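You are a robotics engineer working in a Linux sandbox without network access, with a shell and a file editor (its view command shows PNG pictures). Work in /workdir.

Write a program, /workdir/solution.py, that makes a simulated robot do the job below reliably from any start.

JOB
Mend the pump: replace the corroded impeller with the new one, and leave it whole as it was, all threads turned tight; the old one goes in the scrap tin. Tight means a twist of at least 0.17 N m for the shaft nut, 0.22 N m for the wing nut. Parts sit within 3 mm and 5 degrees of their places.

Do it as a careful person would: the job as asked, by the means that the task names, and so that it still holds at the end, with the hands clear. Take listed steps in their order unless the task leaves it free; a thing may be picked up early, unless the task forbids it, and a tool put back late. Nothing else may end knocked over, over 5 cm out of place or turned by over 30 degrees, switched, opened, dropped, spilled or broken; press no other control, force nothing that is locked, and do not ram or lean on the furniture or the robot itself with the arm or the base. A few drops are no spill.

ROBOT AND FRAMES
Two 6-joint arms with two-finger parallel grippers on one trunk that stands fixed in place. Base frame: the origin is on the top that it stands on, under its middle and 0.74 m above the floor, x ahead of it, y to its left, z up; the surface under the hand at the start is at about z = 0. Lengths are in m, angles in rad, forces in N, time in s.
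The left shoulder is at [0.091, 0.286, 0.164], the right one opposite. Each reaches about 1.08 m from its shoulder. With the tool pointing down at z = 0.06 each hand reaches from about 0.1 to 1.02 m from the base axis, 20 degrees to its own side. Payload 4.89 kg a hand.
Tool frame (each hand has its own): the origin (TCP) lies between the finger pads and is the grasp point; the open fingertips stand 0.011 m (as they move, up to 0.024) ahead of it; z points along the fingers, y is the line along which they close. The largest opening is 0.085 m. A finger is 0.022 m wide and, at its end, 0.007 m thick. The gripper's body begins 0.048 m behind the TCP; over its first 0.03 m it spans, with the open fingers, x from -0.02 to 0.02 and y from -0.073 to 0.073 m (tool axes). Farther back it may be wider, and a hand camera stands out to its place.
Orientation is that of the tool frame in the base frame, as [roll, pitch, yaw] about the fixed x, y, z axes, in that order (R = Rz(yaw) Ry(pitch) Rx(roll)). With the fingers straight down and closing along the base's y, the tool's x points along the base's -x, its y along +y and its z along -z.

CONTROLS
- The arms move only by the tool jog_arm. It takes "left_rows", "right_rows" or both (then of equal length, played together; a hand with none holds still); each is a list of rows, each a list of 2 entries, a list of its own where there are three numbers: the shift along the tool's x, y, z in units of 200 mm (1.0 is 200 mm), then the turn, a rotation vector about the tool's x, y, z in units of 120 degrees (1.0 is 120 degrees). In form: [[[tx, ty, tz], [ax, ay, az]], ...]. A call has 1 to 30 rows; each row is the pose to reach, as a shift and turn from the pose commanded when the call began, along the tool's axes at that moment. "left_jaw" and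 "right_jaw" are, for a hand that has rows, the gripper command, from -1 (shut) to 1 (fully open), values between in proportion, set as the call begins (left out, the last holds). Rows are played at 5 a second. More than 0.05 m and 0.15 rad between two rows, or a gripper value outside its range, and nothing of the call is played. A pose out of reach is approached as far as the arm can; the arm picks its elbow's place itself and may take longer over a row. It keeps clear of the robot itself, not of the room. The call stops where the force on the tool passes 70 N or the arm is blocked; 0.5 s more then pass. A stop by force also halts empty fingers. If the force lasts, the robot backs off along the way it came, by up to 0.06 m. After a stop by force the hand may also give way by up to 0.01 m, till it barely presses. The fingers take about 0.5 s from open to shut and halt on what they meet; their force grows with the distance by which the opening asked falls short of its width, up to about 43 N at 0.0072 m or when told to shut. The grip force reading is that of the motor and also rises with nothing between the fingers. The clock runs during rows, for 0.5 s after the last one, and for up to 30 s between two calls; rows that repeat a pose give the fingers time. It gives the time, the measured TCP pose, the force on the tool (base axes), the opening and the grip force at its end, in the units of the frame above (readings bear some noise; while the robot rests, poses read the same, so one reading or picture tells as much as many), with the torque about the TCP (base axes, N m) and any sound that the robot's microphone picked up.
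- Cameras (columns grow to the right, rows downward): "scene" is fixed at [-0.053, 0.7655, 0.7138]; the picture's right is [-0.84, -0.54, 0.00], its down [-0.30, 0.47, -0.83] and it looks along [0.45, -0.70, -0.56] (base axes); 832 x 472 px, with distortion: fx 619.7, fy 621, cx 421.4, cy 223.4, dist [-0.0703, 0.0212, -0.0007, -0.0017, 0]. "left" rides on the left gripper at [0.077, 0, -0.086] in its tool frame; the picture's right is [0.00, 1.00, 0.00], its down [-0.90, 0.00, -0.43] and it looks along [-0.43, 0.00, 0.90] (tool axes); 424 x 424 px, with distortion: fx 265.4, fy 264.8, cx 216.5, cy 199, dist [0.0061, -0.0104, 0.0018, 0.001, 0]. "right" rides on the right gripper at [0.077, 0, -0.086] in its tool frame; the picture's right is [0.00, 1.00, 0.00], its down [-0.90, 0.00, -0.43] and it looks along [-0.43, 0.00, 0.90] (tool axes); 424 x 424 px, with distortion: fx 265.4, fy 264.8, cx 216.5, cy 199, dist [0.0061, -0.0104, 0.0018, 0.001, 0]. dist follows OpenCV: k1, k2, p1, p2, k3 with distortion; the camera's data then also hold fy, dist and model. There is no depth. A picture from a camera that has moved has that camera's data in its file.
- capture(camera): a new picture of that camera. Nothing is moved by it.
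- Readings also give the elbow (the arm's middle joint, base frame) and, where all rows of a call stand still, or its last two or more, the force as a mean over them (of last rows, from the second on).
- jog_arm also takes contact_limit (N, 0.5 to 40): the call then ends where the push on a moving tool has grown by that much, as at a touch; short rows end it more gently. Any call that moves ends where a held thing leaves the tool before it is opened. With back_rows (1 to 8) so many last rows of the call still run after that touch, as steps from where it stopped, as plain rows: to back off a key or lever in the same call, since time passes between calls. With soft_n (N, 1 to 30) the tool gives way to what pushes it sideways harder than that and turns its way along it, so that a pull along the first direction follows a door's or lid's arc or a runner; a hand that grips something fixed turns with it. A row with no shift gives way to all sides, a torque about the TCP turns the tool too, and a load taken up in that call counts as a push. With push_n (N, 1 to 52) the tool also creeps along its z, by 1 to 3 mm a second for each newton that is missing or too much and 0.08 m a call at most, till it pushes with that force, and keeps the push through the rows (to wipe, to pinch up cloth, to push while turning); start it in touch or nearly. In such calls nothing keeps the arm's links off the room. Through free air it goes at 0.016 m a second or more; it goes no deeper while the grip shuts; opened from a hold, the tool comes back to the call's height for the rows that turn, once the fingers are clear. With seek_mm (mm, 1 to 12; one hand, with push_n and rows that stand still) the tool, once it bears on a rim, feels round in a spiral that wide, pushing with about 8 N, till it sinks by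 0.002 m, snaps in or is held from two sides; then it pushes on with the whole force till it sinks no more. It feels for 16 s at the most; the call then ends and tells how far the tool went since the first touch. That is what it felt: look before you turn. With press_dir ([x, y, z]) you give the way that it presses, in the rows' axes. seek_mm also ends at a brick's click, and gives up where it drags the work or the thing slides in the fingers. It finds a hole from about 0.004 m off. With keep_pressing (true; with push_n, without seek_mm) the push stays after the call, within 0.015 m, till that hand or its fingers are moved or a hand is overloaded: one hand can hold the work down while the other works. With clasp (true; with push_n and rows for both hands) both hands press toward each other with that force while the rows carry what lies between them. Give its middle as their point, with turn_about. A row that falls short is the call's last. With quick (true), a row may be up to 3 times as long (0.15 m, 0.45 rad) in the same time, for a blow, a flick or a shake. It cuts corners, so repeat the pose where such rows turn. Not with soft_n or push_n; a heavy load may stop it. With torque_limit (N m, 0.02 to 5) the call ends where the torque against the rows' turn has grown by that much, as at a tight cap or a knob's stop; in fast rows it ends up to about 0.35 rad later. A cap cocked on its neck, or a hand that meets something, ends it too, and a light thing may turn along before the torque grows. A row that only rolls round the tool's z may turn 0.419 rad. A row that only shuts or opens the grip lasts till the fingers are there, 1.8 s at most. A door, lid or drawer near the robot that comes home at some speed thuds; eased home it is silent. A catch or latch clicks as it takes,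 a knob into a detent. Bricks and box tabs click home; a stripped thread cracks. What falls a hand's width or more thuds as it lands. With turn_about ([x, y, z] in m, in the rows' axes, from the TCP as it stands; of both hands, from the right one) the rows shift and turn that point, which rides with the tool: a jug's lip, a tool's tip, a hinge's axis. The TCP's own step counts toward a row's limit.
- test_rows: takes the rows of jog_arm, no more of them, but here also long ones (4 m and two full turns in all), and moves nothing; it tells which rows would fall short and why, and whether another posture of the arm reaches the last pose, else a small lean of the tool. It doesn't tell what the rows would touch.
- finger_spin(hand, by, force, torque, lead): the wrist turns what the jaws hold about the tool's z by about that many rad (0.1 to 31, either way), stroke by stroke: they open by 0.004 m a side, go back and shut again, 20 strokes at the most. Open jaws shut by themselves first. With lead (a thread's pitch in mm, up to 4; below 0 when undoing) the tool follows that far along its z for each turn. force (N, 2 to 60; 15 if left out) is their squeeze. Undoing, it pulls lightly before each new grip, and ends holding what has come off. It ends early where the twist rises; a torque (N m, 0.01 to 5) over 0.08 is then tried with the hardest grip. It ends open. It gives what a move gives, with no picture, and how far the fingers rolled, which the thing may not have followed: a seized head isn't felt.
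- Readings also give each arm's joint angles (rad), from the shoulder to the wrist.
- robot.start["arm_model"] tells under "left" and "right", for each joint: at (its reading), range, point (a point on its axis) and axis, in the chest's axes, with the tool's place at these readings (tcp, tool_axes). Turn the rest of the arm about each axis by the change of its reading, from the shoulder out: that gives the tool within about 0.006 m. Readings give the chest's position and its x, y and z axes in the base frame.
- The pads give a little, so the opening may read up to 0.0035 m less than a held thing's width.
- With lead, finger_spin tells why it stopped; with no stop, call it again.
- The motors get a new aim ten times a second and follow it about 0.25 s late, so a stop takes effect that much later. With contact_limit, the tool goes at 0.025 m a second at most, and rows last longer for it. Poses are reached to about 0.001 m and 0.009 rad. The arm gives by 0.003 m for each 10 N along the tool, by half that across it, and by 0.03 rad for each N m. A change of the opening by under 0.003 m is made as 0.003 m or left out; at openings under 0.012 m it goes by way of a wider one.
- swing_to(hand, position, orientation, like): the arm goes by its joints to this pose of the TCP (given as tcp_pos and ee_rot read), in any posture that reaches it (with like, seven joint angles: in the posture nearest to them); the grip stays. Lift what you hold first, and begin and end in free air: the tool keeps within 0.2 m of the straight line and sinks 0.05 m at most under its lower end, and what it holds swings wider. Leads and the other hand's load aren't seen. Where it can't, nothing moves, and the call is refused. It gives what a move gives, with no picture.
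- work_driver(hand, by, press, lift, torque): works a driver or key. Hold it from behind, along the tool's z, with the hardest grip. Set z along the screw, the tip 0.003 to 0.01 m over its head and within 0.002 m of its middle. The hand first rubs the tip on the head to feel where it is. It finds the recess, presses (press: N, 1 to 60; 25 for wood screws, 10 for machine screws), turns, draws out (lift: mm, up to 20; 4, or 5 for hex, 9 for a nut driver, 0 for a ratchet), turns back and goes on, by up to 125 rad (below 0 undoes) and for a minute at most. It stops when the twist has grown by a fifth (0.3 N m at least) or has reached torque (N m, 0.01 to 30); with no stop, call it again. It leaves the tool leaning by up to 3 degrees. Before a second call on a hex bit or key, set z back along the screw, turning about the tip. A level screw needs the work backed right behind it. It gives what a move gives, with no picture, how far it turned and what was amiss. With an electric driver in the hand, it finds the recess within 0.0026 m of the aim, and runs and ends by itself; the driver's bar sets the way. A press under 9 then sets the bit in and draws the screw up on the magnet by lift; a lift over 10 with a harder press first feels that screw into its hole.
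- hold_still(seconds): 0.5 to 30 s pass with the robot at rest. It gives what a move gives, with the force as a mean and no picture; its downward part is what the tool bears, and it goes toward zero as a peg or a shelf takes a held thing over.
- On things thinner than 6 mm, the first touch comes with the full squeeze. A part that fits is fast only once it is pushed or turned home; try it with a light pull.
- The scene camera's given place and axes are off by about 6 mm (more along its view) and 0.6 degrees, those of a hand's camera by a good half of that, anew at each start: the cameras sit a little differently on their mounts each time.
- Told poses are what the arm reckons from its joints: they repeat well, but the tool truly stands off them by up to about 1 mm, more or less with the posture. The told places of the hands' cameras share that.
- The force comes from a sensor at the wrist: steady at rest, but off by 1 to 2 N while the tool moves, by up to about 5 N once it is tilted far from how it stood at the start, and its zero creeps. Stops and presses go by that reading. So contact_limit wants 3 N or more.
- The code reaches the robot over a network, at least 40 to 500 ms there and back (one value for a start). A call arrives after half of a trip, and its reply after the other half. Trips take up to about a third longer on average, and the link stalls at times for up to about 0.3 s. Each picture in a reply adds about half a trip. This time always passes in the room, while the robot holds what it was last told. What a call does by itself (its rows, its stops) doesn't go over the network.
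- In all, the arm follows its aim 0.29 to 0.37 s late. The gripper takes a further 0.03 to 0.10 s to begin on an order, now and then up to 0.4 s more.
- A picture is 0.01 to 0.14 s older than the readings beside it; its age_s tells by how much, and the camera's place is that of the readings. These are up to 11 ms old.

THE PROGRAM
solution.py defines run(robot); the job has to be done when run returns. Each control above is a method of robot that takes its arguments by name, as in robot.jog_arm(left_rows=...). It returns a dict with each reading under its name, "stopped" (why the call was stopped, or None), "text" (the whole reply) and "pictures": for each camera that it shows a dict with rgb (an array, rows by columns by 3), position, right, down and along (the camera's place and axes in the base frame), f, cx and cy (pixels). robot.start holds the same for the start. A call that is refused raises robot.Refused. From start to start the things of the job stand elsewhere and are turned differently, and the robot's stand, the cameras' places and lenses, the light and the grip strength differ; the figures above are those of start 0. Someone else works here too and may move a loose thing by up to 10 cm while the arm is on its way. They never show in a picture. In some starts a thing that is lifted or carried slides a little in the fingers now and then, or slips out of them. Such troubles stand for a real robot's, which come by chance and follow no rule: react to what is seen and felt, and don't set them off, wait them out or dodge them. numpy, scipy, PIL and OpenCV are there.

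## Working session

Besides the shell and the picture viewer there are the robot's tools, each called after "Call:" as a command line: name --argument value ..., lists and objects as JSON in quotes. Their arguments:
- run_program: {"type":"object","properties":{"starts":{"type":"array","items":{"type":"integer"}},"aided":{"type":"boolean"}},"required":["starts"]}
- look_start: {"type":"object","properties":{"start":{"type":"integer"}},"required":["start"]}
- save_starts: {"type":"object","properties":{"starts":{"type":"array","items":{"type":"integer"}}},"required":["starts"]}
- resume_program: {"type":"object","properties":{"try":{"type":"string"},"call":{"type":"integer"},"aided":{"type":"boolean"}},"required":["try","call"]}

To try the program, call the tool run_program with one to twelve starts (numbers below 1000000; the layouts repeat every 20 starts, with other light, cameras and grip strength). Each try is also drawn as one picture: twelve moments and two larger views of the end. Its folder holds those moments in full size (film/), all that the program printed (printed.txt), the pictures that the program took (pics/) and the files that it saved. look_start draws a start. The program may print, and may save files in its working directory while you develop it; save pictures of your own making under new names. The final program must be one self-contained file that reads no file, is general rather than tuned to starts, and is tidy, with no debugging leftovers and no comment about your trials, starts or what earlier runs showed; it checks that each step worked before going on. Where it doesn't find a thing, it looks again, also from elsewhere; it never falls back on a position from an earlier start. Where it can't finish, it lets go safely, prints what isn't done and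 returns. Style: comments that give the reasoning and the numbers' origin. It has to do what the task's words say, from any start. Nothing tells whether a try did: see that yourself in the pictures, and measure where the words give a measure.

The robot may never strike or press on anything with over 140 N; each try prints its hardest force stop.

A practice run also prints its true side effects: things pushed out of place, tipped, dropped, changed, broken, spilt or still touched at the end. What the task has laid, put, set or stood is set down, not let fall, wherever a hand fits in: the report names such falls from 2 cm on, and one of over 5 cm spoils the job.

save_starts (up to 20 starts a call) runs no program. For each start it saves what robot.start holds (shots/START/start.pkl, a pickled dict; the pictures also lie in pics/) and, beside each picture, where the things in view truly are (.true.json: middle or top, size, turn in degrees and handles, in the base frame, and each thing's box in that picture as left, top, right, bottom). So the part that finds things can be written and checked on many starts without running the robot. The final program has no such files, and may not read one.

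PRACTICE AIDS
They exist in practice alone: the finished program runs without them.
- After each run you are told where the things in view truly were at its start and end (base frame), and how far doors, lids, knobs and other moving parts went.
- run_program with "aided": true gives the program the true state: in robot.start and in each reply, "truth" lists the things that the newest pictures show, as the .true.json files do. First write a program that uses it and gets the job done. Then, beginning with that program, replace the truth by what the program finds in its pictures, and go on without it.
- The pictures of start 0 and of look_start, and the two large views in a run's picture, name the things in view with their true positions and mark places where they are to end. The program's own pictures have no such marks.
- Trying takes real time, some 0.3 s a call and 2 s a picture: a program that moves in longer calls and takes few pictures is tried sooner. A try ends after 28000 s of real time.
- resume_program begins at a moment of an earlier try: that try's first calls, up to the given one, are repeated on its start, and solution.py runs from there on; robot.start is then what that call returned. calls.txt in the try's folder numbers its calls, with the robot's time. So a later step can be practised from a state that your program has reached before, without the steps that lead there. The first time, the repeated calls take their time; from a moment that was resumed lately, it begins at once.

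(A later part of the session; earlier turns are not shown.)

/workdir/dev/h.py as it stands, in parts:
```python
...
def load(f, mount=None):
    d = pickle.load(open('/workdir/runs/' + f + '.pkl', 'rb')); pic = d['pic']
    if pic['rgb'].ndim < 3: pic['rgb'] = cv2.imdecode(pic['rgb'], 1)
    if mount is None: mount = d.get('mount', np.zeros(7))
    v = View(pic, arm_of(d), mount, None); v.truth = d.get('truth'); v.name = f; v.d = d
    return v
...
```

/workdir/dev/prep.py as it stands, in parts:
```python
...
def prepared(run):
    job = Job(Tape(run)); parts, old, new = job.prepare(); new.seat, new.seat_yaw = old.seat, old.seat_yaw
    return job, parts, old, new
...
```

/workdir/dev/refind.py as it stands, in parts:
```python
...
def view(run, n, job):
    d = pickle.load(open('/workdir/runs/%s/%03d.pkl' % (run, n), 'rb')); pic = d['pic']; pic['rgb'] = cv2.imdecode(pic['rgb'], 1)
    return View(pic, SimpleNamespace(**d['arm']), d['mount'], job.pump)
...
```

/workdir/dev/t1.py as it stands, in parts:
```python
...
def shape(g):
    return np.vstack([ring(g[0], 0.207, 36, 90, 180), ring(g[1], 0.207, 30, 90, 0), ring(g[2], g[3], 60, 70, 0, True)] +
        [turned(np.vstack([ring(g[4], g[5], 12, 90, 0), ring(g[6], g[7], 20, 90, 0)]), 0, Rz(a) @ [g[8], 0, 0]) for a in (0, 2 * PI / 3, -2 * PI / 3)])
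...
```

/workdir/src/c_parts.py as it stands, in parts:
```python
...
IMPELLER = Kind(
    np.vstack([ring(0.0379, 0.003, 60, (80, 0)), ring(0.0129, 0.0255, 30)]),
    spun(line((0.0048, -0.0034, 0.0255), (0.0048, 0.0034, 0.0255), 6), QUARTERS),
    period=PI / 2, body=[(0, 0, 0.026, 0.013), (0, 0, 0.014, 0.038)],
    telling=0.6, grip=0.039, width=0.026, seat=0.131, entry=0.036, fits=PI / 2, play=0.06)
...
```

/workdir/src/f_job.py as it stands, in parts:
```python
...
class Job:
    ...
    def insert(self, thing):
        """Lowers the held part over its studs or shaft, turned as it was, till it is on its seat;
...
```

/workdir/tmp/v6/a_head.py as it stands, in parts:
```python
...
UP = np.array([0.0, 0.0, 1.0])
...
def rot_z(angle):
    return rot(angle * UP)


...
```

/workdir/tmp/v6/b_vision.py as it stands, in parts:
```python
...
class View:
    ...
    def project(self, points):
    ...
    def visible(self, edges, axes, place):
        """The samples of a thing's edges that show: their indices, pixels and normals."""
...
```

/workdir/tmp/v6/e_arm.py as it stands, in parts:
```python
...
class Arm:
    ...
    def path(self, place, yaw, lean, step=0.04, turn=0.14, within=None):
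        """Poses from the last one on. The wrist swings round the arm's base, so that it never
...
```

```bash
cd /workdir && sed -n 600,830p src/f_job.py; cat src/z_debug.py
```

```text
                self.lay_down()
                return True
        return False

    def insert(self, thing):
        """Lowers the held part over its studs or shaft, turned as it was, till it is on its seat;
        a nut, till it has taken its thread."""
        arm, kind, thread = self.arm, thing.kind, THREADS.get(thing.kind)
        rest = thread.start if thread else 0.0

        def pose(along, across, turns):
            self.follow_hold()
            mating = arm.plane(thing.seat) + self.mating_turn(thing, yaw_of(arm.axes))
            yaw = self.stroke_ends(thing)[1] if thread else mating + turns * kind.play
            offset = np.array([along, across, 0]) / 1000 - self.hold[1]
            return thing.seat + hand_axes(yaw) @ offset, yaw

        place, yaw = pose(0, 0, 0)
        clear = (kind.entry + 0.025) * UP
        self.travel(place + clear, yaw)
        for nudge in NUDGES:
            if nudge[2] and not kind.play:
                continue
            self.check_hold()  # a part that has slid down the fingers seems to stop short
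            place, yaw = pose(*nudge)
            arm.glide(place + (kind.entry + 0.004) * UP, yaw, step=0.01)
            arm.move(place + (rest - 0.005) * UP, step=0.0015, contact_limit=4)
            if arm.tcp[2] < place[2] + rest + 0.002 and (not thread or self.takes_thread(thing)):
                return
            arm.glide(place + clear, step=0.005)
        raise Setback(f"the {thing.name} does not go in")

    def takes_thread(self, nut):
        """Turns a nut that rests on its thread by one stroke under a light push. If a pull shows
        that the thread has taken it, lets go."""
        arm, thread = self.arm, THREADS[nut.kind]
        low, _ = self.stroke_ends(nut)
        rest = arm.tcp
        arm.move(rest - (thread.lead + 0.0012) * UP, low, turn=0.2, quick=True)
        height = arm.tcp[2]
        arm.move(at_height(rest, height + PULL + 0.001), step=0.001)
        if self.pulled_free(height + 0.001):
            return False
        nut.place, nut.yaw, self.held = nut.seat + (thread.start - thread.lead) * UP, low, None
        arm.move(at_height(rest, height), wait=1, opening=thread.opening)
        return True

    def run_down(self, nut):
        """Turns a started nut till it meets its seat. A fast stroke would stop too late there."""
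        arm, kind, thread = self.arm, nut.kind, THREADS[nut.kind]
        low, high = self.stroke_ends(nut)
        for _ in range(round(1.5 * thread.start / thread.lead)):
            arm.stroke(nut.place + thread.grip * UP, high, thread.opening)
            arm.settle()
            nut.place = nut.seat + max(nut.place[2] - kind.seat - thread.lead, 0.0) * UP
            near_seat = nut.place[2] - kind.seat < 0.0006
            met = arm.stroke(nut.place + thread.grip * UP, low, 0.0, 0.14 if near_seat else 0.43,
                             torque_limit=0.15 if near_seat else 0.25)
            nut.yaw = arm.yaw
            if near_seat and (met or arm.twist > 0.15):
                nut.place = nut.seat
                arm.grip(thread.opening)
                arm.glide(self.grip_place(nut) + HOVER * UP, step=0.015)
                return
        raise Setback(f"the {nut.name} does not reach its seat")

    def tighten(self, nut):
        """Turns a seated nut on in small steps, feeling the twist at rest. Fingers that slip round
        a wing nut's hub come up against its wings; the round shaft nut slips for good, and then
        has all that the grip can give."""
        arm, kind, thread = self.arm, nut.kind, THREADS[nut.kind]
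        first = arm.plane(nut.seat) + ROLL - 0.2
        self.hover_at_pump(nut, first - (first - nut.yaw) % PI)
        nut.place = nut.seat
        self.grasp(nut, first - (first - nut.yaw) % PI if kind.period else arm.yaw)
        twists = [0.0, 0.0]
        while arm.yaw > first - 2 * ROLL + 0.3 and np.mean(twists[-2:]) < thread.aim:
            if not kind.period and max(twists[:-14] + [0.0]) > thread.tight:
                break  # a further radian would have brought the twist to its aim
            arm.move(yaw=arm.yaw - 0.07)
            twists.append(arm.twist)
        nut.yaw = arm.yaw
        arm.grip(thread.opening)
        arm.glide(nut.seat + (kind.grip + HOVER) * UP, step=0.015)
        if np.mean(sorted(twists)[-2:]) < thread.enough:
            raise Setback(f"the {nut.name} does not get tight")
        self.confirm(nut)

    def confirm(self, thing):
        """Checks that a part that was let go sits where it belongs, within the job's 3 mm."""
        thing.place = thing.seat
        if not self.see(thing, [self.look()], 0.005) or apart(thing.place, thing.seat) > 0.003:
            raise Setback(f"the {thing.name} does not sit right")

    # ---- the steps; each can begin from wherever a setback has left its thing

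    def take(self, thing):
        if not thing.fitted:
            self.pick_up(thing)
            if thing.kind.tipped:
                self.stand_up(thing)
                raise Setback(f"the {thing.name} has fallen over")  # so it is looked at anew
        elif thing.kind in THREADS:
            self.unscrew(thing)
        else:
            self.lift_out(thing)

    def take_off(self, thing):
        if thing.berth is not None or thing.fitted:
            self.take(thing)
            self.lay_down()

    def throw_out(self, thing):
        self.take(thing)
        self.scrap(thing)

    def put_on(self, thing):
        self.take(thing)
        if abs(self.hold[0][0, 2]) > 0.03 or self.arm.opening > thing.kind.width + 0.004:
            raise Setback(f"the {thing.name} is not held square")  # so it is stood in the open
        self.insert(thing)
        if thing.kind in THREADS:
            self.run_down(thing)
        else:
            self.let_go()
        self.confirm(thing)

    def recover(self, thing):
        """Gets the hand empty and clear after a setback, and sees where the thing is. One that
        can't be lifted is caught on the pump, which holds it when the fingers open."""
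        arm = self.arm
        if self.still_held() and not arm.move(arm.aim + HOVER * UP, step=0.005, contact_limit=15):
            self.lay_down()
            return
        if self.held:
            self.follow_hold()
            self.held = None
        arm.grip(max(arm.opening, thing.kind.width) + SLACK)
        if arm.aim[2] < 0.3:
            arm.rise(HOVER, step=0.015)
        self.find(thing)

    def persist(self, step, thing):
        trouble = None
        for _ in range(TRIES):
            try:
                if trouble:
                    self.recover(thing)
                return step(thing)
            except Setback as setback:
                trouble = setback
        raise GiveUp(trouble)

    def prepare(self):
        """Moves the right arm out of the way, finds the things and keeps places on the bench for
        the parts, the largest first. Returns the parts in the order in which they come off, the
        corroded impeller and the new one."""
        other = Arm(self.robot, "right")
        other.glide(at_height(other.aim, 0.5))
        aside = other.base + 0.42 * heading(-2.18) + 0.5 * UP
        other.glide(aside, other.plane(aside), step=0.09, turn=0.3, quick=True)
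        self.tin, new = self.take_stock()

        def seated(name, kind, place):
            seat = at_height(place, kind.seat)
            return Thing(name, kind, seat, self.pump_yaw, seat, self.pump_yaw)

        studs = [self.pump + STUD_CIRCLE * heading(self.pump_yaw + third) for third in THIRDS]
        parts = [seated(f"wing nut {k + 1}", WING_NUT, stud) for k, stud in enumerate(studs)]
        parts += [seated(name, kind, self.pump) for name, kind in
                  (("cover", COVER), ("diffuser plate", DIFFUSER), ("shaft nut", SHAFT_NUT))]
        old = seated("corroded impeller", IMPELLER, self.pump)
        self.things = parts + [old, new, self.tin]
        # The studs, the housing, the spout's end, and the right arm with a wide berth.
        spout = self.pump + rot_z(self.pump_yaw) @ [0.02, -0.095, 0.0]
        self.fixtures = [(*stud[:2], 0.175, 0.012) for stud in studs]
        self.fixtures += [(*self.pump[:2], 0.175, 0.06), (*spout[:2], 0.155, 0.014),
                          (*other.base[:2], 1.0, 0.15)]
        self.swing = self.widest_swing(studs)
        for part in sorted(parts, key=lambda part: -part.kind.radius):
            part.berth = self.free_spot(part)
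        return parts, old, new

    def mend(self):
        parts, old, new = self.prepare()
        *wing_nuts, cover, diffuser, shaft_nut = parts
        # All three wing nuts are run down before any is tightened, so that the cover stays level.
        steps = ([(self.take_off, part) for part in parts]
                 + [(self.throw_out, old), (self.put_on, new), (self.put_on, shaft_nut),
                    (self.tighten, shaft_nut), (self.put_on, diffuser), (self.put_on, cover)]
                 + [(step, nut) for step in (self.put_on, self.tighten) for nut in wing_nuts])
        self.to_do = [f"{step.__name__.replace('_', ' ')} the {part.name}" for step, part in steps]
        for step, thing in steps:
            new.seat, new.seat_yaw = old.seat, old.seat_yaw
            self.persist(step, thing)
            self.to_do.pop(0)

    def stand_back(self):
        """Leaves the hand empty and well over the pump. A thing for which no place is found is
        at last lowered onto whatever is under it."""
        arm = self.arm
        for tries in range(TRIES):
            try:
                if self.held and tries < TRIES / 2:
                    self.recover(self.held)
                elif self.held:
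                    arm.move(at_height(arm.aim, 0.0), step=0.005, contact_limit=4)
                    self.let_go()
                arm.grip(arm.opening + SLACK)
                arm.glide(at_height(arm.aim, max(arm.aim[2], 0.36)))
                return
            except (GiveUp, Setback, self.robot.Refused) as trouble:
                print("While standing back:", trouble)


def run(robot):
    job = Job(robot)
    try:
        job.mend()
        print("The pump is mended.")
    except (GiveUp, Setback, robot.Refused) as trouble:
        print(f"Stopped: {trouble}. Not done: {'; '.join(job.to_do)}.")
    job.stand_back()


# ======================================================================= development logging
import pickle, os, traceback, sys
_log = open('log.txt', 'w'); _S = {'n': 0, 'truth': {}, 'all': [], 'depth': 0, 't': 0, 'job': None, 'pic': None}
np.set_printoptions(precision=4, suppress=True, linewidth=250)
def _p(*a): print(' '.join(str(x) for x in a), file=_log, flush=True)
def _fmt(a):
    if isinstance(a, Thing): return '<%s %s %.3f>' % (a.name, np.round(a.place, 4), a.yaw)
    if isinstance(a, (float, np.floating)): return '%.4f' % a
    if isinstance(a, np.ndarray): return str(np.round(a, 4))
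    if isinstance(a, (list, tuple)): return '[%d]' % len(a) if len(a) > 4 or (a and isinstance(a[0], View)) else '(' + ', '.join(map(_fmt, a)) + ')'
    return str(a)[:60]
def _true(thing, near):
    names = {'cover': 'pump cover'}; nm = names.get(thing.name, 'wing nut' if thing.name.startswith('wing') else thing.name)
    out = []
    for t in _S['all']:
        if t['name'] != nm: continue
        c = np.array(t.get('centre', t.get('top')), float)
        if thing.kind is COVER: c = c - 0.014 * heading(np.radians(t['yaw'] + 90))
        c[2] = t['foot_top_z'][0] if 'foot_top_z' in t else 0
        out.append((np.linalg.norm(c - near), c, t))
    return min(out, key=lambda o: o[0])[1:] if out else (None, None)
_REPLAY = None
_tape = []; _rec = open('tape.pkl', 'wb')
def _read_tape(path):
    out = []
    with open(path, 'rb') as fh:
        while True:
            try: out.append(pickle.load(fh))
            except EOFError: return out
class _Robot:
    def __init__(s, r):
        s.r, s.start, s.Refused = r, r.start, r.Refused
        if _REPLAY:
            t = _read_tape('/workdir/runs/%s/tape.pkl' % _REPLAY[0]); s.start = t[0][1]; _tape.extend(t[1:_REPLAY[1] + 1])
        pickle.dump(('start', {**s.start, 'pictures': {c: {k: v for k, v in p.items() if k != 'rgb'} for c, p in s.start['pictures'].items()}}), _rec)
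    def __getattr__(s, f):
        def call(**kw):
            if _S['n'] < len(_tape):
                g, rep = _tape[_S['n']]; rep = dict(rep)
                assert g == f, ('replay differs', _S['n'], g, f)
                if f == 'capture': rep['pictures'] = {'left': {**rep['pictures']['left'], 'rgb': cv2.imdecode(rep['pictures']['left']['rgb'], 1)}}
            else: rep = getattr(s.r, f)(**kw)
            keep = dict(rep)
            if f == 'capture': keep['pictures'] = {'left': {**rep['pictures']['left'], 'rgb': cv2.imencode('.png', rep['pictures']['left']['rgb'])[1]}}
            pickle.dump((f, keep), _rec); _rec.flush()
            _S['n'] += 1; _S['t'] = rep.get('t', _S['t'])
            if rep.get('truth'): _S['all'] = rep['truth']
            side = 'right' if 'right_rows' in kw else 'left'
            if f == 'capture':
                job = _S['job']; pic = keep['pictures']['left']; _S['pic'] = _S['n']
                st = {k: getattr(job.arm, k) for k in ('tcp', 'axes', 'opening', 'eye', 'eye_axes')}
                pickle.dump({'pic': pic, 'truth': rep.get('truth'), 'arm': st, 'mount': job.mount, 'held': job.held and job.held.name, 'hold': job.hold, 'stack': [fr.name for fr in traceback.extract_stack()][-9:]}, open('%03d.pkl' % _S['n'], 'wb'))
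                _p('#%d t=%.1f capture' % (_S['n'], _S['t']), 'm-c', np.round((job.arm.tcp - job.arm.aim) * 1000, 1))
            elif f == 'jog_arm':
                ex = [l for l in rep['text'].split('\n') if not l.startswith(('t:', 'left_', 'right_', 'chest', 'right joints', 'left joints', 'stops so', 'stopped', 'head'))]
                job = _S['job']; tr = ''
                if job.held and side == 'left':
                    tcp = np.array(rep['left_tcp_pos']); R = Rotation.from_euler('xyz', rep['left_ee_rot']).as_matrix()
                    c, t = _true(job.held, tcp)
                    if c is not None: tr = 'TRUE-IN-HAND %s tilt %s yaw %.0f' % (np.round((c - tcp) @ R * 1000, 1), t.get('tilt'), wrap(t['yaw'] - np.degrees(yaw_of(R)), 360))
                elif _S.get('watch') and side == 'left':
                    c, t = _true(_S['watch'], _S['watch'].place)
                    if c is not None: tr = 'TRUE-NUT z %.3f yaw %.0f' % (c[2], t['yaw'])
                _p('#%d t=%.1f %s r%d' % (_S['n'], _S['t'], side[0], len(kw[side + '_rows'])), {k.replace(side + '_', ''): (round(v, 2) if isinstance(v, float) else v) for k, v in kw.items() if 'rows' not in k},
                   np.array(rep[side + '_tcp_pos']), 'y%.3f' % yaw_of(Rotation.from_euler('xyz', rep[side + '_ee_rot']).as_matrix()), 'F', np.array(rep[side + '_ft_force']), 'Tz', rep[side + '_wrist_torque'][2], 'w', rep[side + '_gripper_width'], 'g', rep[side + '_grip_force'],
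                   ('STOP ' + rep['stopped'][11:70]) if rep['stopped'] else '', ('TEXT %s' % ex) if ex else '', tr)
            else: _p('#%d %s' % (_S['n'], f), rep['text'][:200])
            return rep
        return call
_best = best
def best(m):
    r = _best(m); _S['agree'] = r.score; return r
_agree = agreement
def agreement(*a):
    r = _agree(*a)
    if sys._getframe(1).f_code.co_name == 'measure_pump': _S['agree'] = r
    return r
def _wrap(name):
    f = getattr(Job, name)
    def g(self, *a, **k):
        _S['job'] = self
        quiet = name in ('see', 'free_spot', 'pulled_free', 'travel', 'locate')
        if not quiet: _p('>', name, *map(_fmt, a))
        before = a[0].place.copy() if name == 'see' else None
        if name == 'see': _S['agree'] = 0
        _S['depth'] += 1
        if name in ('tighten', 'run_down', 'unscrew'): _S['watch'] = a[0]
        elif name in ('confirm', 'lay_down', 'pick_up'): _S['watch'] = None
        try: r = f(self, *a, **k)
        except Exception as e:
            if e is not _S.get('exc'): _p('!! %s: %s' % (type(e).__name__, e))
            _S['exc'] = e; raise
        finally: _S['depth'] -= 1
        if name == 'see':
            c, t = _true(a[0], a[0].place)
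            _p('SEE', a[0].name, r, 'pic', _S['pic'], 'agree %.2f' % _S['agree'], np.round(a[0].place, 4), '%.3f' % a[0].yaw, 'moved', np.round((a[0].place - before)[:2] * 1000, 1), '' if c is None else 'err %s dyaw %.1f tilt %s' % (np.round((a[0].place - c) * 1000, 1), wrap(np.degrees(a[0].yaw) - t['yaw'], 30 if a[0].kind is COVER else 90), t.get('tilt')))
        elif name == 'locate': _p('LOCATE', ' | '.join('%.2f t%.0f %s %.2f' % (m.score, np.degrees(m.kind.tipped), np.round(m.place, 3), m.yaw) for m in r))
        elif name == 'find':
            c, t = _true(a[0], a[0].place); _p('FOUND', _fmt(a[0]), np.round(a[0].tilt, 2), 'fitted', a[0].fitted, 'tipped %.0f' % np.degrees(a[0].kind.tipped), '' if c is None else 'err %s tilt %s' % (np.round((a[0].place - c) * 1000, 1), t.get('tilt')))
        elif name == 'measure_pump': _p('PUMP', self.pump, '%.4f' % self.pump_yaw, np.round(self.mount * 1000, 1), 'agree %.2f' % _S['agree'])
        elif name in ('free_spot', 'pulled_free'): _p('=', name, _fmt(r))
        return r
    g.__name__ = name; setattr(Job, name, g)
for _n in [n for n, v in vars(Job).items() if callable(v) and not isinstance(v, staticmethod) and n not in ('__init__', 'look', 'look_from', 'posts', 'room', 'roomiest', 'stroke_ends', 'note_hold', 'follow_hold', 'mating_turn', 'clear_height', 'pose_to_leave', 'widest_swing', 'take', 'others', 'guess', 'in_reach', 'was_blocked', 'grips', 'still_held', 'leads', 'match_fallen', 'match_standing', 'match_on_pump', 'ruled_out', 'vetted', 'have_room', 'ways_to_leave')]: _wrap(_n)
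_glide = Arm.glide
def glide(self, *a, **k):
    if k.get('within'): _p('WITHIN', k['within'], 'by feel' if 'contact_limit' in k else '')
    return _glide(self, *a, **k)
Arm.glide = glide
_run = run
def run(robot):
    try: _run(_Robot(robot))
    except Exception: _p(traceback.format_exc()); print(traceback.format_exc()[-600:])
    print('t', _S['t'], 'calls', _S['n'])
```

```bash
cd /workdir && cat dev/refind.py | head -60; cat dev/prep.py; grep -n "SEE new\|!!" runs/026_start10/log.txt | cut -c1-190 | head -70
```

```text
# refind.py RUN FIRST LAST : runs the present locate on the pictures of a run's searches
import sys, re; sys.path.insert(0, '/workdir/dev')
from prep import *
from types import SimpleNamespace
def view(run, n, job):
    d = pickle.load(open('/workdir/runs/%s/%03d.pkl' % (run, n), 'rb')); pic = d['pic']; pic['rgb'] = cv2.imdecode(pic['rgb'], 1)
    return View(pic, SimpleNamespace(**d['arm']), d['mount'], job.pump)
def refind(run, first, last):
    job, parts, old, new = prepared(run); by = {t.name: t for t in job.things}; caps = []; n = 0; out = []
    vec = lambda s: np.array(s.split(), float)
    for l in open('/workdir/runs/%s/log.txt' % run):
        m = re.match(r'#(\d+) t=\S+ (capture)?', l)
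        if m: n = int(m[1]); caps += [n] * bool(m[2])
        if n > last: break
        m = re.match(r'SEE (.*?) True .*? \[(.*?)\] (\S+)', l) or re.match(r'FOUND <(.*?) \[(.*?)\] (\S+)>', l)
        if m and m[1] in by: by[m[1]].place, by[m[1]].yaw = vec(m[2]), float(m[3])
        m = re.match(r'> find <(.*?) \[', l)
        if m: thing = by[m[1]]; half = 0.16
        m = re.match(r'> look_round \[(.*?)\]', l)
        if m: centre, count = vec(m[1]), 3
        if l.startswith('> survey'): centre, count, half = SURVEY_MIDDLE, 9, SURVEY_HALF
        if l.startswith('LOCATE'):
            if n >= first:
                r = job.locate(thing, [view(run, c, job) for c in caps[-count:]], centre, half)
                out.append('%s #%d %s h%.2f: %s' % (run[4:], n, thing.name, half, ' | '.join('%.2f t%.0f %s' % (m.certainty, np.degrees(m.kind.tipped), m.place) for m in r)))
            half = 0.04
    return '\n'.join(out)
if __name__ == '__main__':
    from multiprocessing import Pool
    a = sys.argv[1:]
    with Pool(2) as p: print('\n\n'.join(p.starmap(refind, [(a[k], int(a[k + 1]), int(a[k + 2])) for k in range(0, len(a), 3)])))
# replays prepare() offline from a run's tape
import sys, os, pickle, glob
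exec(open('/workdir/solution.py').read().split('# ======================================================================= development')[0])
np.set_printoptions(precision=3, suppress=True, linewidth=200)
class Tape:
    class Refused(Exception): pass
    def __init__(s, run):
        s.fh = open('/workdir/runs/%s/tape.pkl' % run, 'rb'); s.start = pickle.load(s.fh)[1]
    def __getattr__(s, f):
        def call(**kw):
            g, rep = pickle.load(s.fh); assert g == f
            if f == 'capture': rep['pictures']['left']['rgb'] = cv2.imdecode(rep['pictures']['left']['rgb'], 1)
            s.truth = rep.get('truth'); return rep
        return call
def prepared(run):
    job = Job(Tape(run)); parts, old, new = job.prepare(); new.seat, new.seat_yaw = old.seat, old.seat_yaw
    return job, parts, old, new
def layouts():
    out = {}
    for d in sorted(glob.glob('/workdir/runs/01[4-8]_start*')): out.setdefault(int(d.split('start')[1]) % 20, d.split('/')[-1])
    return dict(sorted(out.items()))
if __name__ == '__main__':
    ims = []
    for k, run in layouts().items():
        job, parts, old, new = prepared(run)
        berths = [p.berth for p in parts]
        for p in parts: p.place, p.berth = p.berth, None
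        old.place = at_height(job.tin.place, 0.004)
        pose, room = job.roomiest(job.grips(new), new)
        up = [g for g in job.grips(new) if g[2] == 0]
        try: spot = job.free_spot(new)
        except GiveUp: spot = None
        print(k, run, 'new', new.place[:2], 'lean %.1f room %.3f upright %.3f' % (pose[2], room, job.roomiest(up, new)[1]), 'spot', spot, 'parts', [round(job.roomiest([g for g in job.grips(p) if g[2] == 0], p)[1], 3) for p in parts], flush=True)
        top = (job.bench.free < 0).sum(-1)
        im = cv2.applyColorMap((top * 17).astype(np.uint8), cv2.COLORMAP_JET); im[top == 0] = 255
        ok = job.in_reach(job.bench.spots).reshape(105, 130); im[(top == 0) & ~ok] = 200; im[(top == 0) & ok & (job.bench.clearance(job.bench.spots + 0.3 * UP, job.fixtures).reshape(105, 130) <= 0.11)] = (200, 255, 255)
        im = np.ascontiguousarray(cv2.resize(im[::-1, ::-1], None, fx=2.5, fy=2.5, interpolation=cv2.INTER_NEAREST))
        px = lambda p: (int((129.5 - (p[1] + 0.55) / 0.01) * 2.5), int((104.5 - (p[0] + 0.2) / 0.01) * 2.5))
        for t in job.things: cv2.circle(im, px(t.place), int(t.kind.radius * 250), (0, 120, 0) if t in parts else (0, 0, 0), 1)
        cv2.putText(im, str(k), (5, 20), 0, 0.7, (255, 255, 255), 2); ims.append(im)
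    ims += [ims[0] * 0] * (-len(ims) % 5)
    cv2.imwrite('/workdir/tmp/m1.png', np.vstack([np.hstack(ims[k:k + 5]) for k in range(0, len(ims), 5)]))
27:!! Setback: a pose is out of reach
60:SEE new impeller True pic 50 agree 0.70 [0.3579 0.0477 0.    ] 0.689 moved [ 57.9 -52.3] err [-0.1 -0.3  0. ] dyaw 0.5 tilt 0
467:!! Setback: stopped in row 7 (left hand): the held thing left the tool; the commanded pose is now the measured one
665:SEE new impeller True pic 489 agree 0.68 [0.3582 0.051  0.    ] 0.664 moved [0.3 3.3] err [0.2 3.  0. ] dyaw -1.0 tilt 0
671:SEE new impeller True pic 493 agree 0.44 [0.3584 0.0528 0.    ] 0.330 moved [0.1 1.9] err [-0.6  3.8  0. ] dyaw -19.1 tilt 0
679:SEE new impeller False pic 498 agree 0.38 [0.2406 0.1495 0.1926] -1.549 moved [0. 0.] err [3.6 0.5 0.6] dyaw -18.7 tilt 0
680:!! Setback: the new impeller has slid in the fingers
694:SEE new impeller True pic 506 agree 0.67 [0.3283 0.3008 0.    ] -1.234 moved [-2.   0.9] err [2.3 0.8 0. ] dyaw -0.7 tilt 0
699:SEE new impeller True pic 508 agree 0.60 [0.329  0.2989 0.    ] -1.208 moved [ 0.7 -1.9] err [ 3.  -1.1  0. ] dyaw 0.8 tilt 0
705:SEE new impeller True pic 512 agree 0.43 [0.3293 0.2986 0.    ] -1.081 moved [ 0.3 -0.3] err [ 2.3 -1.4  0. ] dyaw 8.1 tilt 0
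713:SEE new impeller False pic 517 agree 0.38 [0.2401 0.1513 0.1921] -1.554 moved [0. 0.] err [ 1.1 -2.7  0.1] dyaw 9.0 tilt 0
714:!! Setback: the new impeller has slid in the fingers
728:SEE new impeller True pic 525 agree 0.70 [0.3303 0.3017 0.    ] -1.685 moved [-0.3  1.9] err [ 0.3 -1.3  0. ] dyaw 1.5 tilt 0
733:SEE new impeller True pic 527 agree 0.68 [0.3278 0.3034 0.    ] -1.680 moved [-2.5  1.7] err [-2.2  0.4  0. ] dyaw 1.8 tilt 0
739:SEE new impeller True pic 531 agree 0.53 [0.3279 0.3035 0.    ] -1.708 moved [0.1 0.1] err [-1.1 -0.5  0. ] dyaw 0.1 tilt 0
747:SEE new impeller False pic 536 agree 0.41 [0.2405 0.15   0.1917] 0.016 moved [0. 0.] err [ 0.5 -1.  -0.3] dyaw -0.1 tilt 0
748:!! Setback: the new impeller has slid in the fingers
762:SEE new impeller True pic 544 agree 0.65 [0.3315 0.2993 0.    ] 0.017 moved [ 1.9 -0.9] err [ 2.5 -1.7  0. ] dyaw -0.0 tilt 0
767:SEE new impeller True pic 546 agree 0.66 [0.3292 0.3009 0.    ] 0.014 moved [-2.4  1.6] err [ 0.2 -0.1  0. ] dyaw -0.2 tilt 0
773:SEE new impeller True pic 550 agree 0.52 [0.3291 0.3013 0.    ] 0.031 moved [-0.   0.4] err [ 0.1 -0.7  0. ] dyaw 0.8 tilt 0
781:SEE new impeller False pic 555 agree 0.33 [0.2411 0.1498 0.192 ] 1.593 moved [0. 0.] err [ 0.1 -0.2  0. ] dyaw 1.3 tilt 0
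782:!! Setback: the new impeller has slid in the fingers
796:SEE new impeller True pic 563 agree 0.63 [0.3318 0.2982 0.    ] 1.559 moved [ 1.1 -1.7] err [ 0.8 -1.8  0. ] dyaw -1.7 tilt 0
801:SEE new impeller True pic 565 agree 0.69 [0.3285 0.3011 0.    ] 1.563 moved [-3.3  3. ] err [-2.5  1.1  0. ] dyaw -1.5 tilt 0
804:SEE new impeller True pic 567 agree 0.68 [0.3299 0.3001 0.    ] 1.614 moved [ 1.3 -1. ] err [-1.1  0.1  0. ] dyaw 1.5 tilt 0
810:SEE new impeller True pic 571 agree 0.52 [0.3305 0.2998 0.    ] 1.583 moved [ 0.6 -0.3] err [-0.5 -0.2  0. ] dyaw -0.3 tilt 0
818:SEE new impeller False pic 576 agree 0.41 [0.2404 0.1499 0.1916] -3.122 moved [0. 0.] err [ 0.4 -0.1 -0.4] dyaw -0.9 tilt 0
819:!! Setback: the new impeller has slid in the fingers
833:SEE new impeller True pic 584 agree 0.64 [0.331  0.2997 0.    ] -3.144 moved [ 0.7 -0.4] err [ 1.  -0.3  0. ] dyaw -2.1 tilt 0
838:SEE new impeller True pic 586 agree 0.69 [0.33   0.3003 0.    ] -3.094 moved [-1.   0.6] err [-0.   0.3  0. ] dyaw 0.7 tilt 0
844:SEE new impeller True pic 590 agree 0.58 [0.3279 0.3    0.    ] -3.146 moved [-2.1 -0.3] err [-2.1 -1.   0. ] dyaw -2.3 tilt 0
852:SEE new impeller False pic 595 agree 0.43 [0.2406 0.1505 0.1918] -1.552 moved [0. 0.] err [ 0.6 -2.5 -0.2] dyaw -1.9 tilt 0
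853:!! Setback: the new impeller has slid in the fingers
867:SEE new impeller True pic 603 agree 0.68 [0.3309 0.3007 0.    ] -1.496 moved [0.7 0.7] err [ 1.9 -2.3  0. ] dyaw 0.3 tilt 0
873:SEE new impeller True pic 606 agree 0.67 [0.3285 0.3023 0.    ] -1.472 moved [-2.4  1.6] err [-0.5 -0.7  0. ] dyaw 1.6 tilt 0
879:SEE new impeller True pic 610 agree 0.54 [0.328  0.3025 0.    ] -1.500 moved [-0.5  0.1] err [-1.  -0.5  0. ] dyaw 0.1 tilt 0
887:SEE new impeller False pic 615 agree 0.42 [0.2406 0.1502 0.1916] 0.015 moved [0. 0.] err [ 0.6 -0.8  0.6] dyaw -0.1 tilt 0
888:!! Setback: the new impeller has slid in the fingers
902:SEE new impeller True pic 623 agree 0.65 [0.3312 0.2998 0.    ] 0.023 moved [ 1.2 -1. ] err [ 1.2 -2.2  0. ] dyaw 0.3 tilt 0
907:SEE new impeller True pic 625 agree 0.66 [0.3296 0.3016 0.    ] 0.078 moved [-1.6  1.7] err [-0.4 -0.4  0. ] dyaw 3.5 tilt 0
913:SEE new impeller True pic 629 agree 0.51 [0.326  0.3011 0.    ] -0.077 moved [-3.6 -0.5] err [-4.  -0.9  0. ] dyaw -5.4 tilt 0
921:SEE new impeller False pic 634 agree 0.49 [0.2415 0.15   0.1923] 1.589 moved [0. 0.] err [ 1.5 -3.   0.3] dyaw -6.0 tilt 0
922:!! Setback: the new impeller has slid in the fingers
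936:SEE new impeller True pic 642 agree 0.70 [0.3298 0.3018 0.    ] 1.679 moved [0.2 1.7] err [ 1.8 -2.2  0. ] dyaw -0.8 tilt 0
941:SEE new impeller True pic 644 agree 0.68 [0.3257 0.3044 0.    ] 1.709 moved [-4.1  2.6] err [-2.3  0.4  0. ] dyaw 0.9 tilt 0
944:SEE new impeller True pic 646 agree 0.70 [0.3276 0.3034 0.    ] 1.702 moved [ 1.9 -0.9] err [-0.4 -0.6  0. ] dyaw 0.5 tilt 0
950:SEE new impeller True pic 650 agree 0.49 [0.3256 0.3006 0.    ] 1.199 moved [-2.1 -2.8] err [-2.4 -2.4  0. ] dyaw -28.3 tilt 0
958:SEE new impeller False pic 655 agree 0.46 [0.241  0.1501 0.1921] -3.126 moved [0. 0.] err [ 3.  -2.9  0.1] dyaw -28.1 tilt 0
959:!! Setback: the new impeller has slid in the fingers
973:SEE new impeller True pic 663 agree 0.68 [0.3284 0.3004 0.    ] -2.615 moved [-1.7  0.5] err [ 0.4 -2.6  0. ] dyaw 0.2 tilt 0
978:SEE new impeller True pic 665 agree 0.60 [0.3302 0.3017 0.    ] -2.638 moved [1.8 1.3] err [ 2.2 -1.3  0. ] dyaw -1.2 tilt 0
984:SEE new impeller True pic 669 agree 0.44 [0.3309 0.3018 0.    ] -2.527 moved [0.7 0.1] err [2.9 0.8 0. ] dyaw 5.2 tilt 0
992:SEE new impeller False pic 674 agree 0.42 [0.2408 0.15   0.1925] -3.120 moved [0. 0.] err [ 2.8 -1.   0.5] dyaw 5.3 tilt 0
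993:!! Setback: the new impeller has slid in the fingers
994:!! GiveUp: the new impeller has slid in the fingers
1009:SEE new impeller True pic 682 agree 0.69 [0.3303 0.2999 0.    ] -3.237 moved [-0.2  0.1] err [ 2.3 -1.1  0. ] dyaw -0.4 tilt 0
```

```bash
cd /workdir && cat > dev/t45.py <<'EOF'
import sys; sys.path.insert(0,'/workdir/dev')
from refind import *
run='026_start10'
job, parts, old, new = prepared(run)
ims=[]
for n in (489,493,498,531,555,576):
    d = pickle.load(open('/workdir/runs/%s/%03d.pkl' % (run, n), 'rb'))
    v = view(run,n,job)
    t=[t for t in d['truth'] if t['name']=='new impeller'][0]
    c=np.array(t.get('centre',t.get('top')),float); c[2]=t['foot_top_z'][0]
    px=v.project(c+0.012*UP)
    x0,y0=int(px[0])-90,int(px[1])-80
    x0=max(x0,0); y0=max(y0,0)
    im=cv2.resize(v.rgb[y0:y0+160,x0:x0+180,::-1],None,fx=3,fy=3,interpolation=cv2.INTER_CUBIC)
    im=cv2.copyMakeBorder(im,0,480-im.shape[0],0,540-im.shape[1],0)
    _,p,_=v.visible(IMPELLER.edges,rot_z(np.radians(t['yaw'])),c)
    for q in p: cv2.circle(im,(int((q[0]-x0+0.5)*3),int((q[1]-y0+0.5)*3)),1,(255,0,0),-1)
    cv2.putText(im,str(n),(5,20),0,0.7,(0,0,255),2); ims.append(im)
cv2.imwrite('tmp/m1.png',np.vstack([np.hstack(ims[:3]),np.hstack(ims[3:])]))
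EOF
python dev/t45.py; sed -n 20,32p runs/026_start10/log.txt | cut -c1-330
```

```text
#17 t=27.0 capture m-c [-0.  -0.1 -0.3]
#18 t=29.8 l r7 {'quick': True, 'jaw': 1.0} [0.2199 0.0799 0.4595] y-1.571 F [ 0.1 -0.4  0.3] Tz 0.0 w 0.0852 g 0.1   
#19 t=29.8 capture m-c [-0.1 -0.1 -0.5]
#20 t=33.7 l r12 {'quick': True, 'jaw': 1.0} [0.22   0.0799 0.4599] y1.567 F [-0.1 -0.1  0. ] Tz 0.01 w 0.0852 g 0.2   
#21 t=33.7 capture m-c [-0.  -0.1 -0.1]
> measure_pump [9]
#22 t=36.8 l r8 {'quick': True} [ 0.4847 -0.1745  0.4588] y1.568 F [-1.   0.3  0.8] Tz 0.01 w 0.0852 g 0.1  TEXT ['left hand out of reach, approached as far as the arm can: row 6 (row 6: joint 3 at its end (1 is at the shoulder); short by 0.024 m and 0.0 rad)'] 
!! Setback: a pose is out of reach
> survey 0.3000
#23 t=38.3 l r2 {} [ 0.4838 -0.1733  0.459 ] y1.568 F [-0.1  0.   0.4] Tz 0.0 w 0.0852 g 0.1   
#24 t=40.7 l r6 {'quick': True, 'jaw': 1.0} [0.3802 0.1188 0.4622] y0.301 F [-0.5 -0.3  0.5] Tz 0.0 w 0.0852 g 0.0   
#25 t=40.7 capture m-c [ 0.2 -1.2  2.2]
#26 t=43.5 l r7 {'quick': True, 'jaw': 1.0} [0.3799 0.1196 0.4613] y1.869 F [-0.3  0.1  0.5] Tz 0.0 w 0.0852 g 0.1   
```

View /workdir/tmp/m1.png

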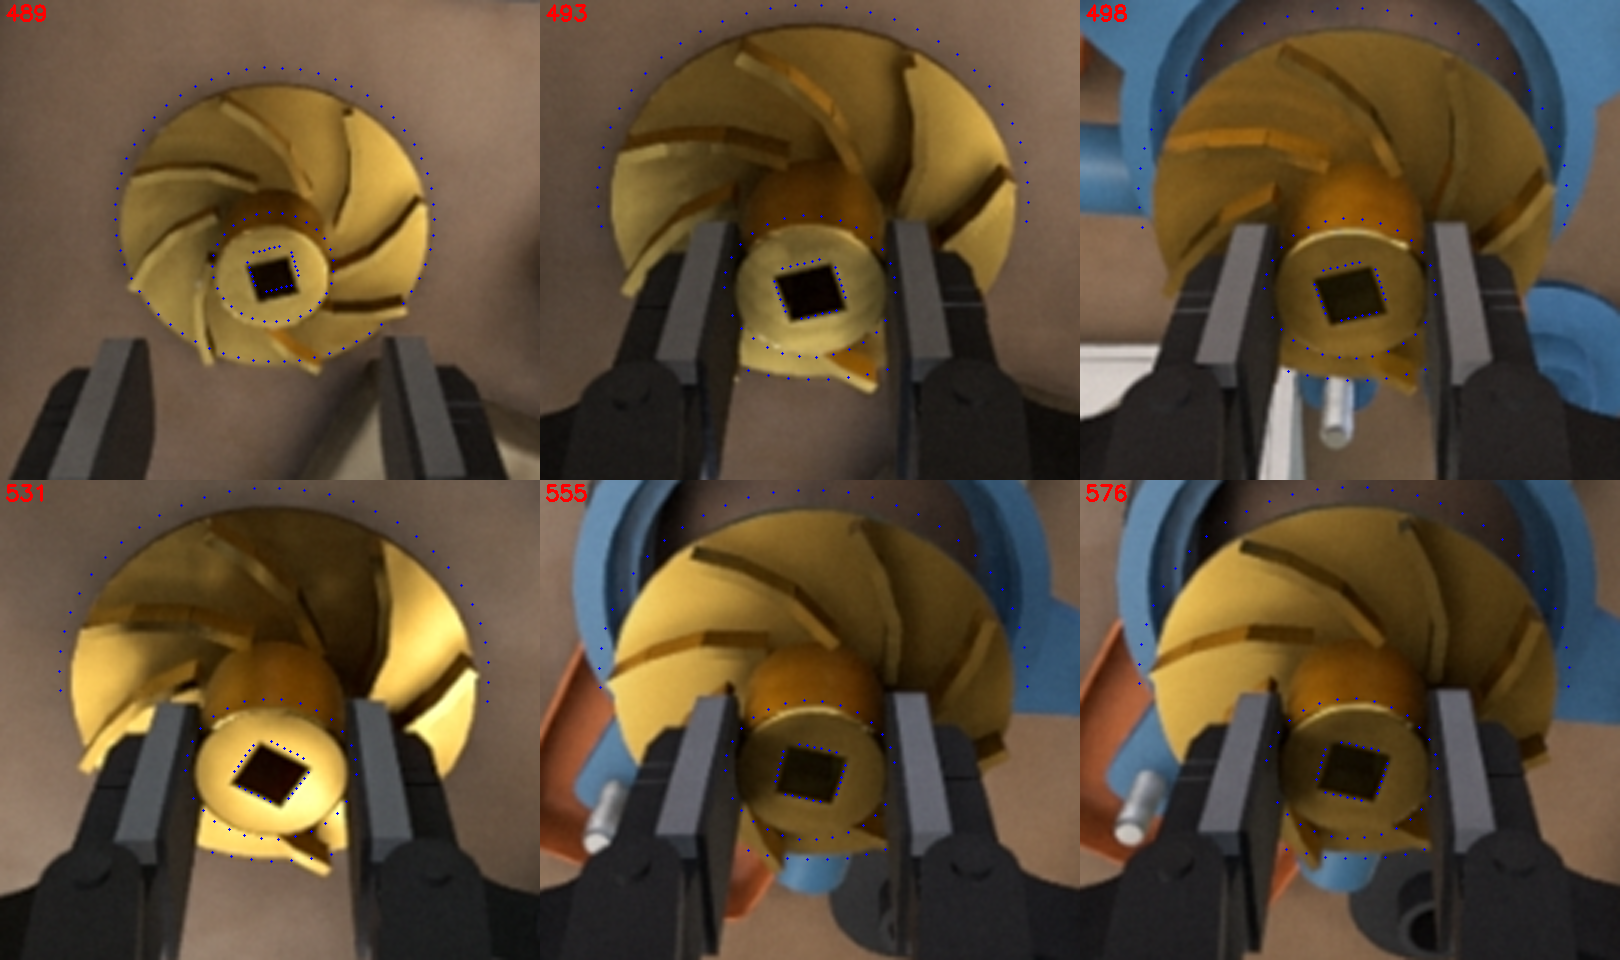

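```bash
cd /workdir && grep -H "^PUMP" runs/026_start*/log.txt runs/025_start130/log.txt runs/020_start110/log.txt | cut -c1-200; python - <<'EOF'
import pickle
d=pickle.load(open('/workdir/runs/026_start10/493.pkl','rb'))
for t in d['truth']: print({k:t[k] for k in t if k in('name','size','centre','foot_top_z','tilt')})
print(d['mount'], d['pic']['f'], d['pic']['fy'], d['arm'])
EOF
grep "SEE" runs/026_start10/log.txt | cut -c1-170 | head -30
```

```text
runs/026_start0/log.txt:PUMP [0.2901 0.1499 0.    ] -0.0002 [-1.3  0.8 -2.2 -0.6  3.5  4.  -2.4] agree 0.71
runs/026_start1/log.txt:PUMP [0.24   0.0499 0.    ] -0.0003 [ 1.1 -2.1  1.6 -3.2  3.7 -3.7  1.3] agree 0.72
runs/026_start10/log.txt:PUMP [0.2406 0.1504 0.    ] 0.0017 [  5.3   2.7  -1.    4.4  11.3   7.2 -31. ] agree 0.37
runs/026_start11/log.txt:PUMP [0.2401 0.1999 0.    ] 0.0005 [-0.2  3.6  5.8 -2.8  0.1 -2.  -0.3] agree 0.75
runs/026_start12/log.txt:PUMP [0.1899 0.15   0.    ] -0.0004 [-0.9  2.1  2.2 -0.8  0.7  4.6  2.7] agree 0.73
runs/026_start17/log.txt:PUMP [0.2904 0.1499 0.    ] -0.0000 [-0.2 -1.6  1.6 -7.1  0.9 -5.3 -2. ] agree 0.72
runs/026_start19/log.txt:PUMP [0.19   0.1501 0.    ] -0.0008 [ 3.4  3.   0.9 -8.8 -0.7 -6.5  2.1] agree 0.73
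runs/026_start2/log.txt:PUMP [0.3403 0.0999 0.    ] 0.0003 [ 1.6  1.8  6.5 -0.1  5.2 -2.2 -3. ] agree 0.74
runs/026_start3/log.txt:PUMP [0.2899 0.15   0.    ] -0.0000 [-0.9 -1.4 -1.  -2.7 -0.2 -4.  -2.4] agree 0.73
runs/026_start5/log.txt:PUMP [0.2405 0.1002 0.    ] -0.0001 [-1.2  4.2  2.5  2.  -2.3 -2.   2.3] agree 0.71
runs/026_start7/log.txt:PUMP [0.2909 0.15   0.    ] 0.0001 [ 2.6 -2.7  5.9 -1.   0.8  2.2 -4.9] agree 0.73
runs/026_start8/log.txt:PUMP [0.2898 0.1    0.    ] -0.0004 [-0.5 -0.8 -4.4  5.6  3.2  3.  -1. ] agree 0.73
runs/025_start130/log.txt:PUMP [0.2403 0.1496 0.    ] 0.0017 [ 0.  -3.9 -1.7 -5.4  2.   1.2 -0.6] agree 0.73
runs/020_start110/log.txt:PUMP [0.2406 0.15   0.    ] 0.0009 [-0.  -1.9  4.8 -4.2 -5.9 -0.9 -0.4] agree 0.73
{'name': 'new impeller', 'centre': [0.359, 0.049, 0.013], 'size': [0.076, 0.076, 0.026], 'tilt': 0, 'foot_top_z': [0.0, 0.026]}
{'name': 'diffuser plate', 'centre': [0.349, -0.069, 0.014], 'size': [0.094, 0.094, 0.027], 'tilt': 0, 'foot_top_z': [0.0, 0.027]}
{'name': 'pump cover', 'centre': [0.451, 0.252, 0.026], 'size': [0.15, 0.141, 0.052], 'tilt': 0, 'foot_top_z': [0.0, 0.052]}
{'name': 'shaft nut', 'centre': [0.442, 0.583, 0.013], 'size': [0.025, 0.025, 0.016], 'tilt': 90, 'foot_top_z': [-0.003, 0.028]}
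{'name': 'wing nut', 'centre': [0.42, 0.461, 0.011], 'size': [0.036, 0.018, 0.022], 'tilt': 0, 'foot_top_z': [0.0, 0.022]}
{'name': 'wing nut', 'centre': [0.241, -0.21, 0.011], 'size': [0.036, 0.018, 0.022], 'tilt': 0, 'foot_top_z': [0.0, 0.022]}
{'name': 'wing nut', 'centre': [0.55, 0.422, 0.011], 'size': [0.036, 0.018, 0.022], 'tilt': 0, 'foot_top_z': [0.0, 0.022]}
{'name': 'corroded impeller', 'centre': [0.216, -0.008, 0.017], 'size': [0.076, 0.076, 0.026], 'tilt': 0, 'foot_top_z': [0.004, 0.03]}
{'name': 'scrap tin', 'size': [0.118, 0.118]}
{'name': 'scrap tin', 'centre': [0.212, -0.011, 0.015], 'size': [0.13, 0.13, 0.03], 'tilt': 0, 'foot_top_z': [0.0, 0.03]}
{'name': 'leaflet', 'centre': [0.542, -0.071, 0.133], 'size': [0.42, 0.193, 0.265], 'tilt': 0, 'foot_top_z': [0.0, 0.265]}
[ 0.00531426  0.00273963 -0.00101106  0.00436731  0.01130306  0.00715526
 -0.03103493] 265.4 264.8 {'tcp': array([0.3582, 0.0507, 0.039 ]), 'axes': array([[ 3.87384582e-01, -9.21917462e-01,  1.17400693e-03],
       [-9.21909532e-01, -3.87386147e-01, -3.84545847e-03],
       [ 3.99998933e-03,  4.07343140e-04, -9.99991917e-01]]), 'opening': 0.0257, 'eye': array([ 0.07369939, -0.00101097, -0.08030042]), 'eye_axes': array([[-2.07346304e-04, -9.02500019e-01, -4.30800576e-01],
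       [ 9.99999849e-01,  4.10354695e-04, -1.21231471e-03],
       [ 1.30734645e-03, -4.30799869e-01,  9.02499581e-01]])}
SEE scrap tin True pic 50 agree 0.85 [ 0.2133 -0.0124  0.    ] 1.325 moved [ -86.7 -112.4] err [ 1.3 -1.4  0. ] dyaw -0.1 tilt None
SEE new impeller True pic 50 agree 0.70 [0.3579 0.0477 0.    ] 0.689 moved [ 57.9 -52.3] err [-0.1 -0.3  0. ] dyaw 0.5 tilt 0
SEE wing nut 1 True pic 53 agree 0.53 [0.3129 0.148  0.163 ] -1.586 moved [-1.6 -2.5] err [-1.1 -2.   0. ] dyaw -0.9 tilt 0
SEE wing nut 1 True pic 57 agree 0.40 [0.3143 0.1507 0.163 ] -2.535 moved [-0.3  0.2] err [0.3 0.7 0. ] dyaw 34.7 tilt 0
SEE wing nut 1 True pic 91 agree 0.48 [0.4215 0.463  0.    ] 1.116 moved [1.5 2.7] err [1.5 2.  0. ] dyaw -0.0 tilt 0
SEE wing nut 2 True pic 94 agree 0.57 [0.2019 0.2124 0.163 ] -1.585 moved [-1.5 -2. ] err [-1.1 -1.6  0. ] dyaw -0.8 tilt 0
SEE wing nut 2 True pic 98 agree 0.40 [0.2021 0.215  0.163 ] -2.612 moved [-1.4  0.6] err [-0.9  1.   0. ] dyaw 30.3 tilt 0
SEE wing nut 2 True pic 133 agree 0.40 [ 0.2411 -0.2075  0.    ] 1.840 moved [0.5 2.7] err [0.1 2.5 0. ] dyaw 5.4 tilt 0
SEE wing nut 3 True pic 136 agree 0.53 [0.2014 0.0844 0.163 ] -1.611 moved [-2.3 -1.8] err [-1.6 -1.6  0. ] dyaw -2.3 tilt 0
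SEE wing nut 3 True pic 140 agree 0.39 [0.2028 0.0871 0.163 ] -1.537 moved [-0.9  0.9] err [-0.2  1.1  0. ] dyaw 1.9 tilt 0
SEE wing nut 3 True pic 175 agree 0.55 [0.551  0.4227 0.    ] 0.940 moved [1.7 1.5] err [1.  0.7 0. ] dyaw -0.1 tilt 0
SEE cover True pic 178 agree 0.43 [0.2405 0.1493 0.155 ] -0.001 moved [-0.1 -1.1] err [-0.5 -0.7  0. ] dyaw -0.1 tilt 0
SEE cover True pic 182 agree 0.32 [0.2421 0.1459 0.155 ] -0.041 moved [ 1.6 -3.4] err [ 2.1 -4.1  0. ] dyaw -2.3 tilt 0
SEE cover True pic 191 agree 0.62 [0.4393 0.251  0.    ] 0.003 moved [-0.6  1.1] err [ 2.3 -0.7  0. ] dyaw -0.8 tilt 0
SEE diffuser plate True pic 194 agree 0.73 [0.2421 0.1483 0.1485] 0.002 moved [ 1.5 -2.1] err [ 2.1 -1.7  0.5] dyaw 0.1 tilt 0
SEE diffuser plate True pic 198 agree 0.42 [0.2426 0.1493 0.1485] 0.002 moved [0.5 1.1] err [ 2.6 -0.7  0.5] dyaw 0.1 tilt 0
SEE diffuser plate True pic 207 agree 0.59 [ 0.3512 -0.0702  0.    ] 0.002 moved [0.4 0.9] err [ 2.2 -1.2  0. ] dyaw 0.1 tilt 0
SEE shaft nut True pic 210 agree 0.77 [0.2381 0.1505 0.157 ] 0.002 moved [-2.5  0.2] err [-1.9  0.5  0. ] dyaw 0.1 tilt 0
SEE shaft nut True pic 214 agree 0.32 [0.2401 0.1506 0.157 ] 0.002 moved [-0.5  0.3] err [0.1 0.6 0. ] dyaw 0.1 tilt 0
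SEE shaft nut True pic 448 agree 0.44 [0.4456 0.5793 0.    ] -0.002 moved [  5.1 -10.7] err [ 3.6 -3.7  3. ] dyaw -38.1 tilt 90
SEE corroded impeller True pic 466 agree 0.74 [0.2412 0.1506 0.131 ] 0.018 moved [0.7 0.2] err [1.2 0.6 0. ] dyaw 3.0 tilt 0
SEE corroded impeller True pic 470 agree 0.52 [0.2388 0.1497 0.131 ] -0.098 moved [-2.5 -0.8] err [-1.2 -0.3  0. ] dyaw -4.6 tilt 0
SEE corroded impeller True pic 472 agree 0.42 [0.2349 0.1552 0.1744] 0.144 moved [-4.3  3.4] err [-5.1  4.2  0.4] dyaw 9.3 tilt 0
SEE scrap tin True pic 476 agree 0.65 [ 0.2162 -0.0089  0.    ] 1.330 moved [2.9 3.4] err [4.2 2.1 0. ] dyaw 0.2 tilt None
SEE corroded impeller True pic 482 agree 0.75 [ 0.2168 -0.006   0.004 ] 1.599 moved [1.3 3. ] err [0.8 2.  0. ] dyaw 2.6 tilt 0
SEE scrap tin True pic 484 agree 0.81 [ 0.2164 -0.0086  0.    ] 1.326 moved [0.2 0.3] err [4.4 2.4 0. ] dyaw 0.0 tilt None
SEE new impeller True pic 489 agree 0.68 [0.3582 0.051  0.    ] 0.664 moved [0.3 3.3] err [0.2 3.  0. ] dyaw -1.0 tilt 0
SEE new impeller True pic 493 agree 0.44 [0.3584 0.0528 0.    ] 0.330 moved [0.1 1.9] err [-0.6  3.8  0. ] dyaw -19.1 tilt 0
SEE new impeller False pic 498 agree 0.38 [0.2406 0.1495 0.1926] -1.549 moved [0. 0.] err [3.6 0.5 0.6] dyaw -18.7 tilt 0
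SEE new impeller True pic 506 agree 0.67 [0.3283 0.3008 0.    ] -1.234 moved [-2.   0.9] err [2.3 0.8 0. ] dyaw -0.7 tilt 0
```

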